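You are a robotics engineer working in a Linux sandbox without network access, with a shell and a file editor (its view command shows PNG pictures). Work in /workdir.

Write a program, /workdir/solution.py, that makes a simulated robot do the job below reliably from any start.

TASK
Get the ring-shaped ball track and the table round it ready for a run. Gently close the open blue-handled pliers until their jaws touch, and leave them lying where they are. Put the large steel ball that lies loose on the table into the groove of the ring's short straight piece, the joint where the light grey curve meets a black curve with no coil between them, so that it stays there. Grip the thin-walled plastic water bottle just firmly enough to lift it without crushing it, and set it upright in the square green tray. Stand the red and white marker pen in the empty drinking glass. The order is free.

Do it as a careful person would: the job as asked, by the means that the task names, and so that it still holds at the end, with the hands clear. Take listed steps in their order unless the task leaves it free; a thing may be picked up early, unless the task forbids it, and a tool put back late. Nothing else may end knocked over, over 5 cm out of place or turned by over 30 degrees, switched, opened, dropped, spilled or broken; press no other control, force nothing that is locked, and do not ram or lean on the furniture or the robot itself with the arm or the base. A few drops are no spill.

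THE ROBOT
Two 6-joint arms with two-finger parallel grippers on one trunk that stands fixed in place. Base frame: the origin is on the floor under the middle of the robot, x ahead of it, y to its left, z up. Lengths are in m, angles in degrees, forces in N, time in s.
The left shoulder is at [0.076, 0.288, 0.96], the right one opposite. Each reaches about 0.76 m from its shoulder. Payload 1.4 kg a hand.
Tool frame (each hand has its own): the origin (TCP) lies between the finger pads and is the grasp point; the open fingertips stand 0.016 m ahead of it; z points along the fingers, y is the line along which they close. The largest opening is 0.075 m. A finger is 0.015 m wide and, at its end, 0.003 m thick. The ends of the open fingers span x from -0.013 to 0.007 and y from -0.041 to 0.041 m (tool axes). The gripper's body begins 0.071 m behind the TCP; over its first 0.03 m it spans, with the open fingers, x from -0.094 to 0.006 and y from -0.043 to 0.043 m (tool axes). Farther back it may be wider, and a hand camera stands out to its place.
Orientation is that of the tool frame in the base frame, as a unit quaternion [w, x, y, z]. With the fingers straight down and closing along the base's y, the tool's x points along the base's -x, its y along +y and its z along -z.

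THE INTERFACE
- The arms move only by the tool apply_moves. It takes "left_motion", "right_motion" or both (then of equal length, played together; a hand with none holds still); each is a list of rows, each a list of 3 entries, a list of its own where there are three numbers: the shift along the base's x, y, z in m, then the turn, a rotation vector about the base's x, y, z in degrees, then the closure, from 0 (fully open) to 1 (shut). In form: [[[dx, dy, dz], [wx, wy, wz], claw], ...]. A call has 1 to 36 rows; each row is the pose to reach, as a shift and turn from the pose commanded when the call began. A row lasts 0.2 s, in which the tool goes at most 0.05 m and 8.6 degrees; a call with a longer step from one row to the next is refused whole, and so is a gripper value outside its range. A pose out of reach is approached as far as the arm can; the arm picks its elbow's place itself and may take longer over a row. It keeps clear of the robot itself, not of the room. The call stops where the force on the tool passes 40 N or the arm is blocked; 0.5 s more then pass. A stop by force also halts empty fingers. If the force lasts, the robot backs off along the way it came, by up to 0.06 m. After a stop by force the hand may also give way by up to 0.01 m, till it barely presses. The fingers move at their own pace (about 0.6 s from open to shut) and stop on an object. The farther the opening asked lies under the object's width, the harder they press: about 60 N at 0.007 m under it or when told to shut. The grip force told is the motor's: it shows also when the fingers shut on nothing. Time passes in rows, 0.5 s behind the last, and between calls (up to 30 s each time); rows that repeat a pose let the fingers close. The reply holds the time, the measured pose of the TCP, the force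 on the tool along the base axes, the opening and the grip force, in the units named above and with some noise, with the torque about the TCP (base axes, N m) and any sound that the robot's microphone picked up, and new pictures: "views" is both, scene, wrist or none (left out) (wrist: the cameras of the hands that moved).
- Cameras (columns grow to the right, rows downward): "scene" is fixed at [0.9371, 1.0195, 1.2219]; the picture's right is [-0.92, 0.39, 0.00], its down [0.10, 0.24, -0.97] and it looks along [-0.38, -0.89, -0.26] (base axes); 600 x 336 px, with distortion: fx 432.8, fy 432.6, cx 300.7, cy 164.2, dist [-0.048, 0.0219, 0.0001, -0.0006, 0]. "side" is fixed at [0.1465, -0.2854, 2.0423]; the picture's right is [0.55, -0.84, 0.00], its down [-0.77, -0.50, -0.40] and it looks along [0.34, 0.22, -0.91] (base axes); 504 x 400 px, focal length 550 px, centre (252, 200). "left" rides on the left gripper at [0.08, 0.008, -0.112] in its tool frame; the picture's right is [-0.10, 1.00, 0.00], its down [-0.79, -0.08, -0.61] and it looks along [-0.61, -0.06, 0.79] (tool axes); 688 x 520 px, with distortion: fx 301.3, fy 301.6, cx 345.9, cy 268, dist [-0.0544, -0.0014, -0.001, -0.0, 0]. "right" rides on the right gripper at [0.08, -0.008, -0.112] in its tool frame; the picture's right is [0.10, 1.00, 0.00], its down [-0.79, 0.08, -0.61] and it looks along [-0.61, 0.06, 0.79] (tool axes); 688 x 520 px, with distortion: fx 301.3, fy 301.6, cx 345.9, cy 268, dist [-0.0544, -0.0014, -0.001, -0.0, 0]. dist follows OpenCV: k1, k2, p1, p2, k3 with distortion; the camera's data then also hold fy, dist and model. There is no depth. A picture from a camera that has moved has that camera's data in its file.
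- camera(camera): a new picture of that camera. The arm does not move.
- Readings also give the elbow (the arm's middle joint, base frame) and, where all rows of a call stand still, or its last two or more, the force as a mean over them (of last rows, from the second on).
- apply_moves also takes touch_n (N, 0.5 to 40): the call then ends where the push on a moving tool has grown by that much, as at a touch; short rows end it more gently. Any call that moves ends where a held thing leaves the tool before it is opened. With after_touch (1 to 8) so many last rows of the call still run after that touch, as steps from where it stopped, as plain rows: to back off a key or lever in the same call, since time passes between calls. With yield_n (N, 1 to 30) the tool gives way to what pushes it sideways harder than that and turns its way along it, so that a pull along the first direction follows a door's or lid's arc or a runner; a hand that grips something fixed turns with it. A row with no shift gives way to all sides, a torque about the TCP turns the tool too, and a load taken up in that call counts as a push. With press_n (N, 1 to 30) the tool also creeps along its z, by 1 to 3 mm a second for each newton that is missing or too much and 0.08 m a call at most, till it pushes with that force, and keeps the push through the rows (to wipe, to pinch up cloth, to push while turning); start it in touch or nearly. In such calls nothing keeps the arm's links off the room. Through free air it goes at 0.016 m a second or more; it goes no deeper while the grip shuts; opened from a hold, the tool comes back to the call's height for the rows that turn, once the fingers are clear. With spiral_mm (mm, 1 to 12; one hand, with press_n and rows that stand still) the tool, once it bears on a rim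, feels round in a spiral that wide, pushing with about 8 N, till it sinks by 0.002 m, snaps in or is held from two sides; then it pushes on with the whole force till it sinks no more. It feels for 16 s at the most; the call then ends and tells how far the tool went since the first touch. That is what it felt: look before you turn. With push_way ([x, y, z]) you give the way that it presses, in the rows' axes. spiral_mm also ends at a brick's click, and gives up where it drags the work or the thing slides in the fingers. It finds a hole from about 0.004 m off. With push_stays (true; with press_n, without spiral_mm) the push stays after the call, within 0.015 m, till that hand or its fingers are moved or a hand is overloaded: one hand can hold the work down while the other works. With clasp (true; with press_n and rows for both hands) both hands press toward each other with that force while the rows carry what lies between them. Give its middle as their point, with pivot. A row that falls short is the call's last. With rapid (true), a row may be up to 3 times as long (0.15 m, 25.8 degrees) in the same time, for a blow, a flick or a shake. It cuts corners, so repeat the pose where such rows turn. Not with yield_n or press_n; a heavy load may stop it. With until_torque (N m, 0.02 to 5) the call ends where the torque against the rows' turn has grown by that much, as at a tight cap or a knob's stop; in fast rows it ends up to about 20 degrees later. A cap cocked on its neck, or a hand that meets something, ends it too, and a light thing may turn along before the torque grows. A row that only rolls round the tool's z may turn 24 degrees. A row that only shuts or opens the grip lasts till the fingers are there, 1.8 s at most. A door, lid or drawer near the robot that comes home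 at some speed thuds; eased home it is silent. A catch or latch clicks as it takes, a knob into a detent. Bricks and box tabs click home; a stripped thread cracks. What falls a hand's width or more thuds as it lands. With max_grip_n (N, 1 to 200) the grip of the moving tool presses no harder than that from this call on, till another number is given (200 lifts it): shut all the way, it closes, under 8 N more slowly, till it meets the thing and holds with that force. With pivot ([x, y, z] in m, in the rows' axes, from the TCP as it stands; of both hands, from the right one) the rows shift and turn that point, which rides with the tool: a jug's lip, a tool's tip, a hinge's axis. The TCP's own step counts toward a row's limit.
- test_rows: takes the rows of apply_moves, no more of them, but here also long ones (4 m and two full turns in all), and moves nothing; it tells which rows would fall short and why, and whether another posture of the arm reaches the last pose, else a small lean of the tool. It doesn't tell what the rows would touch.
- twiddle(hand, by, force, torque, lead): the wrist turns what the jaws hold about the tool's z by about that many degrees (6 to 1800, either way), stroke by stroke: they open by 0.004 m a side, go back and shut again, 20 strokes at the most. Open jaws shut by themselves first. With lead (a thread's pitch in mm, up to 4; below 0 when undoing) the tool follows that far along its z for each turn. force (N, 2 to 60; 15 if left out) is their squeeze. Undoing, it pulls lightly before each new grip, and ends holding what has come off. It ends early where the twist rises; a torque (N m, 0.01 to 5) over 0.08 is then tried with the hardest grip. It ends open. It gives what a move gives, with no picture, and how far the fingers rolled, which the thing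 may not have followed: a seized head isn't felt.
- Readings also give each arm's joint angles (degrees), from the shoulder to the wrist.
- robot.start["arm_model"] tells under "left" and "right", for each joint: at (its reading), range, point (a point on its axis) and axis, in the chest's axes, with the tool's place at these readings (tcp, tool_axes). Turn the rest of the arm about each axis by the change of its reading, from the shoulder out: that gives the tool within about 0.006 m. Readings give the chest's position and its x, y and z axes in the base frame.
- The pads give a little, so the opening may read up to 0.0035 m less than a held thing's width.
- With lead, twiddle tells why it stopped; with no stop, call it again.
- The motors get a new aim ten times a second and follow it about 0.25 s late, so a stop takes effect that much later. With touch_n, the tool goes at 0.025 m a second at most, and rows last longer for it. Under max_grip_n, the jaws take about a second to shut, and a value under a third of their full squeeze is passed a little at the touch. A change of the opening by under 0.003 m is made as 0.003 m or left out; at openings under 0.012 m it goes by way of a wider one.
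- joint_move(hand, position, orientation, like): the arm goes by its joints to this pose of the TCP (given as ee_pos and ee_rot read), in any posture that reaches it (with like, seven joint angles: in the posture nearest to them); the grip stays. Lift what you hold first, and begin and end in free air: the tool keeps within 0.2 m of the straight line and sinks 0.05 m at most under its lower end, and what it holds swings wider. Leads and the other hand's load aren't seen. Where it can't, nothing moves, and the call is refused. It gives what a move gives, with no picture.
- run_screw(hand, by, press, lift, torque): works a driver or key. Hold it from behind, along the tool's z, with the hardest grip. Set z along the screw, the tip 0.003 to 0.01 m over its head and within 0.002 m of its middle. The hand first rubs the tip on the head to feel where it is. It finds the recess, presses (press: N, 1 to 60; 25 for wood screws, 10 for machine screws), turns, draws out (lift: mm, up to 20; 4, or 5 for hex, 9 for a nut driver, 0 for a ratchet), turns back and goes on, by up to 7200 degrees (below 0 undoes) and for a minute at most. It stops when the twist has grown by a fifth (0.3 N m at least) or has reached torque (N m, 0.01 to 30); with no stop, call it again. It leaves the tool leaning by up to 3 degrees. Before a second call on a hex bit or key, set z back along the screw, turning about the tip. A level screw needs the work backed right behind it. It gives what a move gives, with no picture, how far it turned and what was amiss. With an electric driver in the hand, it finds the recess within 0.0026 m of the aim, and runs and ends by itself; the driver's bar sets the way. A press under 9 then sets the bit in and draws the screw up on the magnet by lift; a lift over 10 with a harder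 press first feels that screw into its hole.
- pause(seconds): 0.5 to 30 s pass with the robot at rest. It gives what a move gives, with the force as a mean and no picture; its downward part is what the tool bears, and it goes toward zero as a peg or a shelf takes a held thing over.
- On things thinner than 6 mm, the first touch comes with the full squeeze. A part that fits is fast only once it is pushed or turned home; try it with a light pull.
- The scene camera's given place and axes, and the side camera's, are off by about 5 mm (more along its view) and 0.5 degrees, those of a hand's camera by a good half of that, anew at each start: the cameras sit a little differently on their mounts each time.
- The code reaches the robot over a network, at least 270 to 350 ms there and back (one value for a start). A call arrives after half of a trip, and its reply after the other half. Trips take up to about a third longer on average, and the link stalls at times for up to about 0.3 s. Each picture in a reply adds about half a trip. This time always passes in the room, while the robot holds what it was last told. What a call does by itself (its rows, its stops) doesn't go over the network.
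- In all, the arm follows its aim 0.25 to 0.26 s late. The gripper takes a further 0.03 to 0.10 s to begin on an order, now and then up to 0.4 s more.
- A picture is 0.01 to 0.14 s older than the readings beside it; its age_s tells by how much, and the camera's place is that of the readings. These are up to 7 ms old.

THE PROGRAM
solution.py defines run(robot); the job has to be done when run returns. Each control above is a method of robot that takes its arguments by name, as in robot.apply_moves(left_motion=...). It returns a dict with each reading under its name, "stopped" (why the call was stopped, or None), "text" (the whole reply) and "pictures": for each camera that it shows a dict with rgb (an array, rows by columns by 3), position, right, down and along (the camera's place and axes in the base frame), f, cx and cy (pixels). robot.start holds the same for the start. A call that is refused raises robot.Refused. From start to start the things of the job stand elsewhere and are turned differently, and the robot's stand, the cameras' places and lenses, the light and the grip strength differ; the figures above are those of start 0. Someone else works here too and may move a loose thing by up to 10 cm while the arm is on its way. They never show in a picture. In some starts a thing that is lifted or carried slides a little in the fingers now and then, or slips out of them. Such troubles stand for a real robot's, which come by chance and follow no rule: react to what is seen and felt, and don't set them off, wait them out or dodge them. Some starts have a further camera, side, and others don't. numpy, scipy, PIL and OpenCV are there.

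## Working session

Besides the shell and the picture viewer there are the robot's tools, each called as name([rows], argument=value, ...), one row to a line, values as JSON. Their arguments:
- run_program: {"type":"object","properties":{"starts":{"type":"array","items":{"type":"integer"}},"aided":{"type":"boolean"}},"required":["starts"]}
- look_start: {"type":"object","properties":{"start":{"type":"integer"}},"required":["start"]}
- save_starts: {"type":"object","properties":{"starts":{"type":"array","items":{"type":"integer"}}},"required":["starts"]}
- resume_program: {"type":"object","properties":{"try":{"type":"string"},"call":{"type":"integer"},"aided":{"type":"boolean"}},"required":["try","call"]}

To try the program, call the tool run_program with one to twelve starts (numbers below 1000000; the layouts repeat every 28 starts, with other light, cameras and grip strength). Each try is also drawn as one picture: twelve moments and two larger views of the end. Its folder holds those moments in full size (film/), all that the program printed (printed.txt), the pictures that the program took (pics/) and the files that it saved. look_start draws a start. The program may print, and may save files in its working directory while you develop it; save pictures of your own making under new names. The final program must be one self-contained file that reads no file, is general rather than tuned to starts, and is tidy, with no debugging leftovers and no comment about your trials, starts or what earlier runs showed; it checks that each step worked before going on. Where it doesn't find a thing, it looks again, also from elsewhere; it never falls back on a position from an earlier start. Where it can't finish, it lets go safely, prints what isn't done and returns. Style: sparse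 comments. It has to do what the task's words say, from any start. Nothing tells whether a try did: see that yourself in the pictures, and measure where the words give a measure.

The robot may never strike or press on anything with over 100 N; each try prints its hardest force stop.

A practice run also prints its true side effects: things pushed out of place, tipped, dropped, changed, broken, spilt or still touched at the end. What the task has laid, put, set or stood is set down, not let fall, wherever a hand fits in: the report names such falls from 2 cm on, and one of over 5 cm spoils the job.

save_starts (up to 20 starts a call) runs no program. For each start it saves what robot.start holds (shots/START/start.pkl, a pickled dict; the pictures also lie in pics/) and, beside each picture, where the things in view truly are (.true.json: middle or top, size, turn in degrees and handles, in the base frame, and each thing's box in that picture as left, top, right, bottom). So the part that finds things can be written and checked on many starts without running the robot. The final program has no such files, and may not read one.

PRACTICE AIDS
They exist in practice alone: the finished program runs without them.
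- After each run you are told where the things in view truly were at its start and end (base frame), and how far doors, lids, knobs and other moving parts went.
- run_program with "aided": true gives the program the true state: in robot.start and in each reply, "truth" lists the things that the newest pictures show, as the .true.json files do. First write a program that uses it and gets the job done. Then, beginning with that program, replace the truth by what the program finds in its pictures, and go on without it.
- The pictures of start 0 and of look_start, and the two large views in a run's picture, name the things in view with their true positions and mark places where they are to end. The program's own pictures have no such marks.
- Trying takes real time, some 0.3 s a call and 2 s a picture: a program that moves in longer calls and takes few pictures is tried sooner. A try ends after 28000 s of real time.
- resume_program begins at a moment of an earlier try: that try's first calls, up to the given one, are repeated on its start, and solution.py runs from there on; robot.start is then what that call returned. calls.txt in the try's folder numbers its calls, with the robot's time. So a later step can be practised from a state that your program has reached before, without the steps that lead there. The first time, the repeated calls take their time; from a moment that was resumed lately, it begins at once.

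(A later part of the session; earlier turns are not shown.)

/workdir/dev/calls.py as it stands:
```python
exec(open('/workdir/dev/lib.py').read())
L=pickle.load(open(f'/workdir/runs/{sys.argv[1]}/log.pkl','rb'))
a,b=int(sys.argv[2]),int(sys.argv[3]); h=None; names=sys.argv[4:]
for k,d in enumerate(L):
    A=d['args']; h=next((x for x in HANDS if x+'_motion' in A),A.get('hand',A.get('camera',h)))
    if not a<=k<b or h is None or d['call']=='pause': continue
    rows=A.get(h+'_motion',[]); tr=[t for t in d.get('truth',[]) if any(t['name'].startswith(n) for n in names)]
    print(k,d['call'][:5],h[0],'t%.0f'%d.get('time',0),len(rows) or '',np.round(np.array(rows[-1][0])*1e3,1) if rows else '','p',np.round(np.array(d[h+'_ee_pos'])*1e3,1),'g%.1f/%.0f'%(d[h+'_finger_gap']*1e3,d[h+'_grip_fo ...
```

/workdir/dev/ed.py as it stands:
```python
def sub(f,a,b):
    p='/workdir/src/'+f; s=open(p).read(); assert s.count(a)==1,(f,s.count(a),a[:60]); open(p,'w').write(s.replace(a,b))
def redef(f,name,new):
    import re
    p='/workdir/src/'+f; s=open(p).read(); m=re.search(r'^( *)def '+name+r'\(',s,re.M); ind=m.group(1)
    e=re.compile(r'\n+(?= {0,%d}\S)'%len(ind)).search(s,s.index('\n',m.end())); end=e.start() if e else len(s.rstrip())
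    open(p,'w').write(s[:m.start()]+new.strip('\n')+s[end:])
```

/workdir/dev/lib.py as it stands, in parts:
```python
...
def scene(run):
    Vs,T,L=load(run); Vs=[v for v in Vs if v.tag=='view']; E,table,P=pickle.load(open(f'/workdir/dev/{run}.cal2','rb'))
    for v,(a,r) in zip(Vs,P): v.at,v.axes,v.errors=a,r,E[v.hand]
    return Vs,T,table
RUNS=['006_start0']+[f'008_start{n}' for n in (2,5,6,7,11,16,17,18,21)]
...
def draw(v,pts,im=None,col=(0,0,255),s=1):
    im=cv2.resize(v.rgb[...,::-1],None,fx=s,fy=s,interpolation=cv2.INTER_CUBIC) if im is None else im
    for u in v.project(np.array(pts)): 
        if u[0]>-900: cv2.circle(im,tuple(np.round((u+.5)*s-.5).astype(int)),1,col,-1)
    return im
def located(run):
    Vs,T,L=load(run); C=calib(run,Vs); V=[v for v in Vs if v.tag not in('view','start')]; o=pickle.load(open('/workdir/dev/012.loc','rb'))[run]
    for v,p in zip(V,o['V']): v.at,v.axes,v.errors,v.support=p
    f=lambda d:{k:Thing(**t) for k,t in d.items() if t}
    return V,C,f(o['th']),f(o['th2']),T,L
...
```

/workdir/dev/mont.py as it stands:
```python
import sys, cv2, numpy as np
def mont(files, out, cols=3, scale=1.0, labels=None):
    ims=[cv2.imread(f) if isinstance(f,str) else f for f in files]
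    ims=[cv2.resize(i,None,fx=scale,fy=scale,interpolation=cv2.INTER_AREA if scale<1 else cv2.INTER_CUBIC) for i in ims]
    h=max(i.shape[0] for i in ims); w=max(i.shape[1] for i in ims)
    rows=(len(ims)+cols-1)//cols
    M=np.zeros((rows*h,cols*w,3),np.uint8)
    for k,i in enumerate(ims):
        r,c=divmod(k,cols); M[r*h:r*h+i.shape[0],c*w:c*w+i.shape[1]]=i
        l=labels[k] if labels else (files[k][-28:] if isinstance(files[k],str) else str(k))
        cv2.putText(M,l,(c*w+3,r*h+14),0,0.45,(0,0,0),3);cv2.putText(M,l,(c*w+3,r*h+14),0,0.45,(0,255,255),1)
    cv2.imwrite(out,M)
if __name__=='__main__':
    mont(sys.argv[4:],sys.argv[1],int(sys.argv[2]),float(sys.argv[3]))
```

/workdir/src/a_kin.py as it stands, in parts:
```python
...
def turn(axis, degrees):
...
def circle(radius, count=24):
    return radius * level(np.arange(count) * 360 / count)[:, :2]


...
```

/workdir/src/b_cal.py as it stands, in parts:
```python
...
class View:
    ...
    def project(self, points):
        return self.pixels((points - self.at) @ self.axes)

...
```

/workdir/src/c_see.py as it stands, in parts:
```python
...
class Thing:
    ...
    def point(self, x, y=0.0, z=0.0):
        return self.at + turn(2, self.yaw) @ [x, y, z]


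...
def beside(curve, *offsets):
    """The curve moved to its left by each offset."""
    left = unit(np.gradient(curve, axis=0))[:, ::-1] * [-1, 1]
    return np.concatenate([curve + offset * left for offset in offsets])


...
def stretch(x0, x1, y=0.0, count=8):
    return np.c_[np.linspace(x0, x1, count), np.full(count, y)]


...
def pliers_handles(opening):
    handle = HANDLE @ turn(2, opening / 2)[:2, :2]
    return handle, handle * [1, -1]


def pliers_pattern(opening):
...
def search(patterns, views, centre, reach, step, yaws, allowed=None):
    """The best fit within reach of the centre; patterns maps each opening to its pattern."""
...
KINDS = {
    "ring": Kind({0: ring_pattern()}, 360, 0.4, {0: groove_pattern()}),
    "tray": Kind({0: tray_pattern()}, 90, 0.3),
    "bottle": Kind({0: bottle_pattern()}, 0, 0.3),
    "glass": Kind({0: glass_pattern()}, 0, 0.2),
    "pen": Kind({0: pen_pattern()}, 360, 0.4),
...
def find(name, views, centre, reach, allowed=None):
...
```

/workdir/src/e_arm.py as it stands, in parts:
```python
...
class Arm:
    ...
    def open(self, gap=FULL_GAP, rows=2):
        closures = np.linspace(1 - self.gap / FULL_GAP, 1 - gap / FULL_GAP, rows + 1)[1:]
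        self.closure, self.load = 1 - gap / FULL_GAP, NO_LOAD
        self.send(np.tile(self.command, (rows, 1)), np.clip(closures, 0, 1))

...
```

```bash
cd /workdir; cat > /tmp/b.py <<'E'
exec(open('/workdir/dev/lib.py').read())
ims=[]
for run in ('012_start2','012_start4','012_start5'):
    V,C,th,th2,T,L=located(run); R=[v for v in V if v.tag=='round']; P=[v for v in V if v.tag=='close_pliers']
    o=th['pliers']; v=P[0]
    print(run,o.at,o.yaw,o.opening,T['pliers handle']['pivot'],th2['pliers'].opening)
    for pats in ({25:pliers_pattern(25)},KINDS['pliers'].fine):
        t=search(pats,[v],o.at,.012,.0006,o.yaw+np.arange(-8,8.1,.5)); print('   ',(t.at-o.at)@turn(2,o.yaw)*1e3,t.yaw-o.yaw,round(t.score,2),t.opening,'jaw',(t.point(.024)-o.point(.024))@turn(2,o.yaw)*1e3)
    pts=[o.point(*p,.005) for h in pliers_handles(25) for p in h]+[o.point(x,0,.005) for x in (0,.024,.04)]
    ims.append(draw(v,pts))
mont(ims,'/tmp/m.png',3,.8)
E
OMP_NUM_THREADS=1 python3 /tmp/b.py; OMP_NUM_THREADS=1 python3 dev/calls.py 012_start2 74 94 pliers; OMP_NUM_THREADS=1 python3 dev/calls.py 012_start4 80 97 pliers
```

```text
012_start2 [ 0.3888 -0.0072  0.7494] 326.0 24 [0.386, -0.007, 0.755] 0
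    [0.8095 4.1647 0.    ] 3.5 0.68 25 jaw [0.7648 5.6299 0.    ]
    [1.307  4.5002 0.    ] 4.0 0.7 22 jaw [1.2485 6.1744 0.    ]
012_start4 [ 0.4602 -0.0108  0.7474] 327.0 24 [0.457, -0.007, 0.755] -2
    [1.0325 2.8167 0.    ] 2.5 0.68 25 jaw [1.0096 3.8636 0.    ]
    [3.0192 1.9607 0.    ] 2.0 0.71 22 jaw [3.0046 2.7983 0.    ]
012_start5 [0.4242 0.0252 0.7474] 327.0 24 [0.421, 0.028, 0.755] 24
    [-1.0325 -2.8167  0.    ] -5.5 0.33 25 jaw [-1.143 -5.117  0.   ]
    [1.686  1.8103 0.    ] 3.5 0.42 12 jaw [1.6413 3.2755 0.    ]
74 apply r t189 2 [0. 0. 0.] p [ 317.1 -394.2 1033.2] g38.1/0 F [2 0 2]  [([0.339, -0.009, 0.755], 25.0)] 
75 apply r t194 18 [  89.   381.  -206.4] p [406.4 -17.3 832.4] g38.1/0 F [-4 -2  0]  [([0.339, -0.009, 0.755], 25.0)] 
78 camer r t0   p [405.9 -17.3 831.2] g38.1/0 F [-3 -3  0]  [([0.339, -0.009, 0.755], 25.0)] 
79 apply r t199 5 [  0.    5.5 -40.8] p [407.1  -9.2 791.9] g38.1/0 F [3 1 0]  [([0.339, -0.009, 0.755], 25.0)] 
81 apply r t202 3 [ 4.  -2.2  6.6] p [408.5 -10.5 792.1] g38.1/0 F [-1 -2  0]  [([0.339, -0.009, 0.755], 25.0)] 
83 apply r t205 2 [-3.5  0.5 -1.9] p [406.3  -9.8 790.4] g38.1/0 F [3 2 0]  [([0.339, -0.009, 0.755], 25.0)] 
85 apply r t209 9 [ -0.8  -4.5 -29.4] p [406.4 -12.1 768.4] g38.1/0 F [0 0 2]  [([0.339, -0.009, 0.755], 25.0)] 
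87 apply r t214 4 [0. 0. 0.] p [404.6 -13.4 768. ] g9.3/25 F [-4 -3  2]  [([0.339, 0.004, 0.755], -0.0)] 
88 apply r t215 4 [0. 0. 0.] p [404.6 -13.4 768. ] g9.3/26 F [-4 -2  3]  [([0.339, 0.004, 0.755], -0.0)] 
89 apply r t217 4 [0. 0. 0.] p [405.3 -15.5 768.1] g25.2/0 F [ 0 -1  3]  [([0.339, 0.004, 0.755], -0.0)] 
90 apply r t220 10 [-1.7  0.5 72.1] p [399.8 -17.4 824.6] g25.2/0 F [ 0  0 -2]  [([0.339, 0.004, 0.755], -0.0)] 
93 camer r t0   p [400.  -17.  825.2] g25.2/0 F [ 2  1 -3]  [([0.339, 0.004, 0.755], -0.0)] 
80 camer r t0   p [478.4 -22.4 830.4] g38.0/0 F [-6 -3  0]  [([0.409, -0.009, 0.755], 25.0)] 
81 apply r t203 6 [ -3.8  -1.9 -48.1] p [475.9 -23.3 782.7] g38.0/0 F [-5 -4  1]  [([0.409, -0.009, 0.755], 25.0)] 
83 apply r t206 4 [11.8  4.2 17.2] p [483.4 -19.8 785.5] g38.0/0 F [-4 -2 -2]  [([0.409, -0.009, 0.755], 25.0)] 
85 apply r t208 2 [-2.6  0.6  2.3] p [482.9 -18.9 787.9] g38.0/0 F [10  6 -1]  [([0.409, -0.009, 0.755], 25.0)] 
87 apply r t213 12 [ -8.1  -5.1 -42.8] p [479.4 -20.9 766.6] g38.0/0 F [4 2 4]  [([0.409, -0.009, 0.755], 25.0)] 
89 apply r t218 4 [0. 0. 0.] p [479.5 -21.4 766.6] g8.9/7 F [4 2 4]  [([0.41, 0.003, 0.755], -0.0)] 
90 apply r t220 4 [0. 0. 0.] p [479.5 -21.4 766.6] g8.9/7 F [4 2 4]  [([0.41, 0.003, 0.755], -0.0)] 
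91 apply r t221 4 [0. 0. 0.] p [482.1 -17.6 766.7] g25.1/0 F [1 1 3]  [([0.41, 0.003, 0.755], -0.0)] 
92 apply r t224 11 [ 3.9  2.1 80.4] p [477.2 -23.5 822.8] g25.1/0 F [-7 -4 -2]  [([0.41, 0.003, 0.755], -0.0)] 
95 camer r t0   p [477.2 -22.9 824.2] g25.1/0 F [ 0  1 -2]  [([0.41, 0.003, 0.755], -0.0)] 
96 joint l t229   p [ 317.5  394.3 1033.3] g74.9/0 F [2 0 2]  [([0.41, 0.003, 0.755], -0.0)] 
```

View /tmp/m.png

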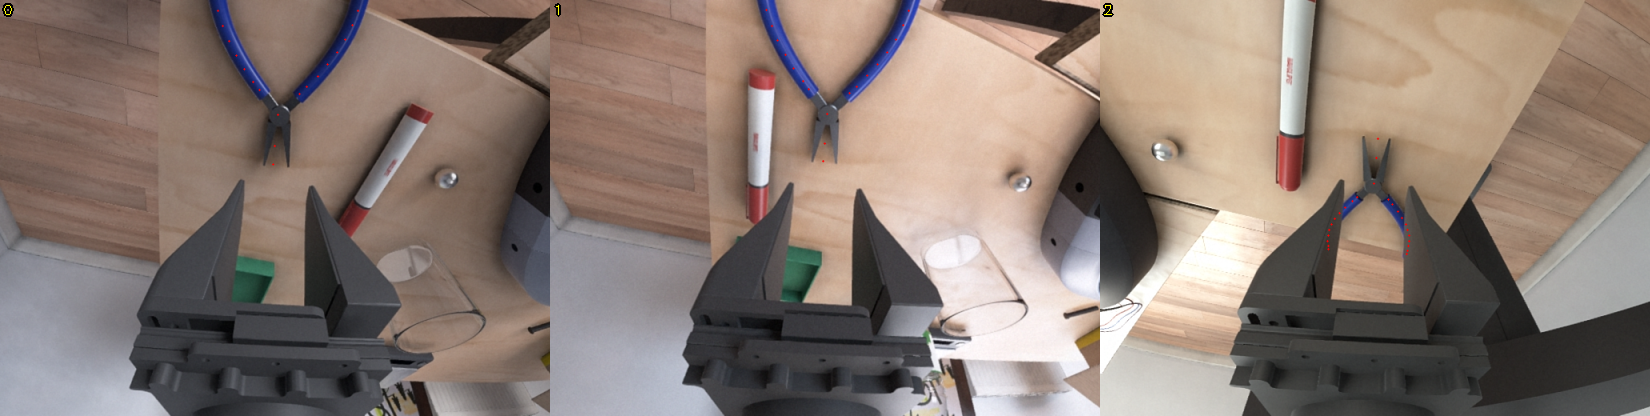

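```bash
cd /workdir; python3 - <<'E'
exec(open('dev/ed.py').read())
redef('c_see.py','pliers_pattern','''
def pliers_pattern(opening):
    jaw = stretch(0.008, 0.034, 0.002) @ turn(2, -opening / 2)[:2, :2]
    jaws, around = np.r_[jaw, circle(0.005, 8)], np.r_[beside(jaw, 0.007), circle(0.011)[4:9]]
    pattern = [(solid, 0.006, weight, np.r_[points, points * [1, -1]]) for weight, points in ((1.5, jaws), (-1.5, around))]
    for handle in pliers_handles(opening):
        beyond = [2 * handle[0] - handle[1], 2.5 * handle[-1] - 1.5 * handle[-2]]
        pattern += [(blue, 0.005, 1, beside(handle, -0.003, 0, 0.003)),
                    (blue, 0.005, -1, np.r_[beside(handle, -0.0075, 0.0075), beyond])]
    return pattern
''')
E
cat > /tmp/b.py <<'E'
exec(open('/workdir/dev/lib.py').read())
ims=[]
for run in ('012_start2','012_start4','012_start5'):
    V,C,th,th2,T,L=located(run); R=[v for v in V if v.tag=='round']; P=[v for v in V if v.tag=='close_pliers']
    m=np.array([.6,0,C.table]); o=find('pliers',R[:4],m,.33); e=find('pliers',R[4:],m,.33); v=P[0]
    print(run,o,th['pliers'].at,'end',e.opening,round(e.score,2))
    for v in P:
        t=find('pliers',[v],o.at,.012); print('   ',(t.at-o.at)@turn(2,o.yaw)*1e3,t.yaw-o.yaw,round(t.score,2),t.opening,'jaw',(t.point(.024)-o.point(.024))@turn(2,o.yaw)*1e3)
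        im=None
        for layer,z,w,pts in pliers_pattern(t.opening): im=draw(v,[t.point(*p,z) for p in pts],im,(0,255,0) if w>0 else (0,0,255),2)
        u=(v.project(np.array([t.at]))[0]*2).astype(int); ims.append(im[max(0,u[1]-250):u[1]+200,u[0]-170:u[0]+170])
mont(ims,'/tmp/m.png',5,1)
for run in RUNS:
    Vs,T,table=scene(run); R=[Vs[k] for k in (1,5,8,12)]; m=np.array([.6,0,table]); t=find('pliers',R,m,.33); print(run,round(t.score,2),t.yaw,t.opening,(t.at-T['pliers handle']['pivot'])[:2]*1e3)
E
OMP_NUM_THREADS=1 python3 /tmp/b.py
```

```text
012_start2 Thing(at=array([ 0.3894, -0.006 ,  0.7494]), yaw=327.0, score=0.6677854657173157, opening=24) [ 0.3888 -0.0072  0.7494] end -2 0.66
    [1.3332 0.1504 0.    ] 0.5 0.63 24 jaw [1.3323 0.3598 0.    ]
    [-0.3268  0.5032  0.    ] -0.5 0.64 -2 jaw [-0.3277  0.2938  0.    ]
012_start4 Thing(at=array([ 0.4602, -0.0102,  0.7474]), yaw=327.5, score=0.6177563071250916, opening=24) [ 0.4602 -0.0108  0.7474] end -2 0.61
    [ 0.8284 -0.1836  0.    ] 0.5 0.6 24 jaw [0.8275 0.0258 0.    ]
    [1.8405 0.4611 0.    ] -0.5 0.62 -2 jaw [1.8396 0.2517 0.    ]
012_start5 Thing(at=array([0.4254, 0.0258, 0.7474]), yaw=328.0, score=0.696243405342102, opening=24) [0.4242 0.0252 0.7474] end 24 0.68
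    [-2.1624  0.0638  0.    ] -2.0 0.42 24 jaw [-2.177  -0.7738  0.    ]
006_start0 0.64 327.0 24 [ 5.  -3.2]
008_start2 0.67 327.0 24 [3.4 1.6]
008_start5 0.69 328.0 24 [ 4.4 -1.6]
008_start6 0.66 327.0 24 [4.8 1. ]
008_start7 0.67 327.5 24 [ 5.  -2.8]
008_start11 0.64 327.5 24 [3.2 0.4]
008_start16 0.63 327.5 24 [ 3.2 -0.4]
008_start17 0.63 328.0 24 [ 1.4 -5. ]
008_start18 0.71 326.5 24 [ 2.  -0.2]
008_start21 0.63 327.0 24 [3.8 0.4]
```

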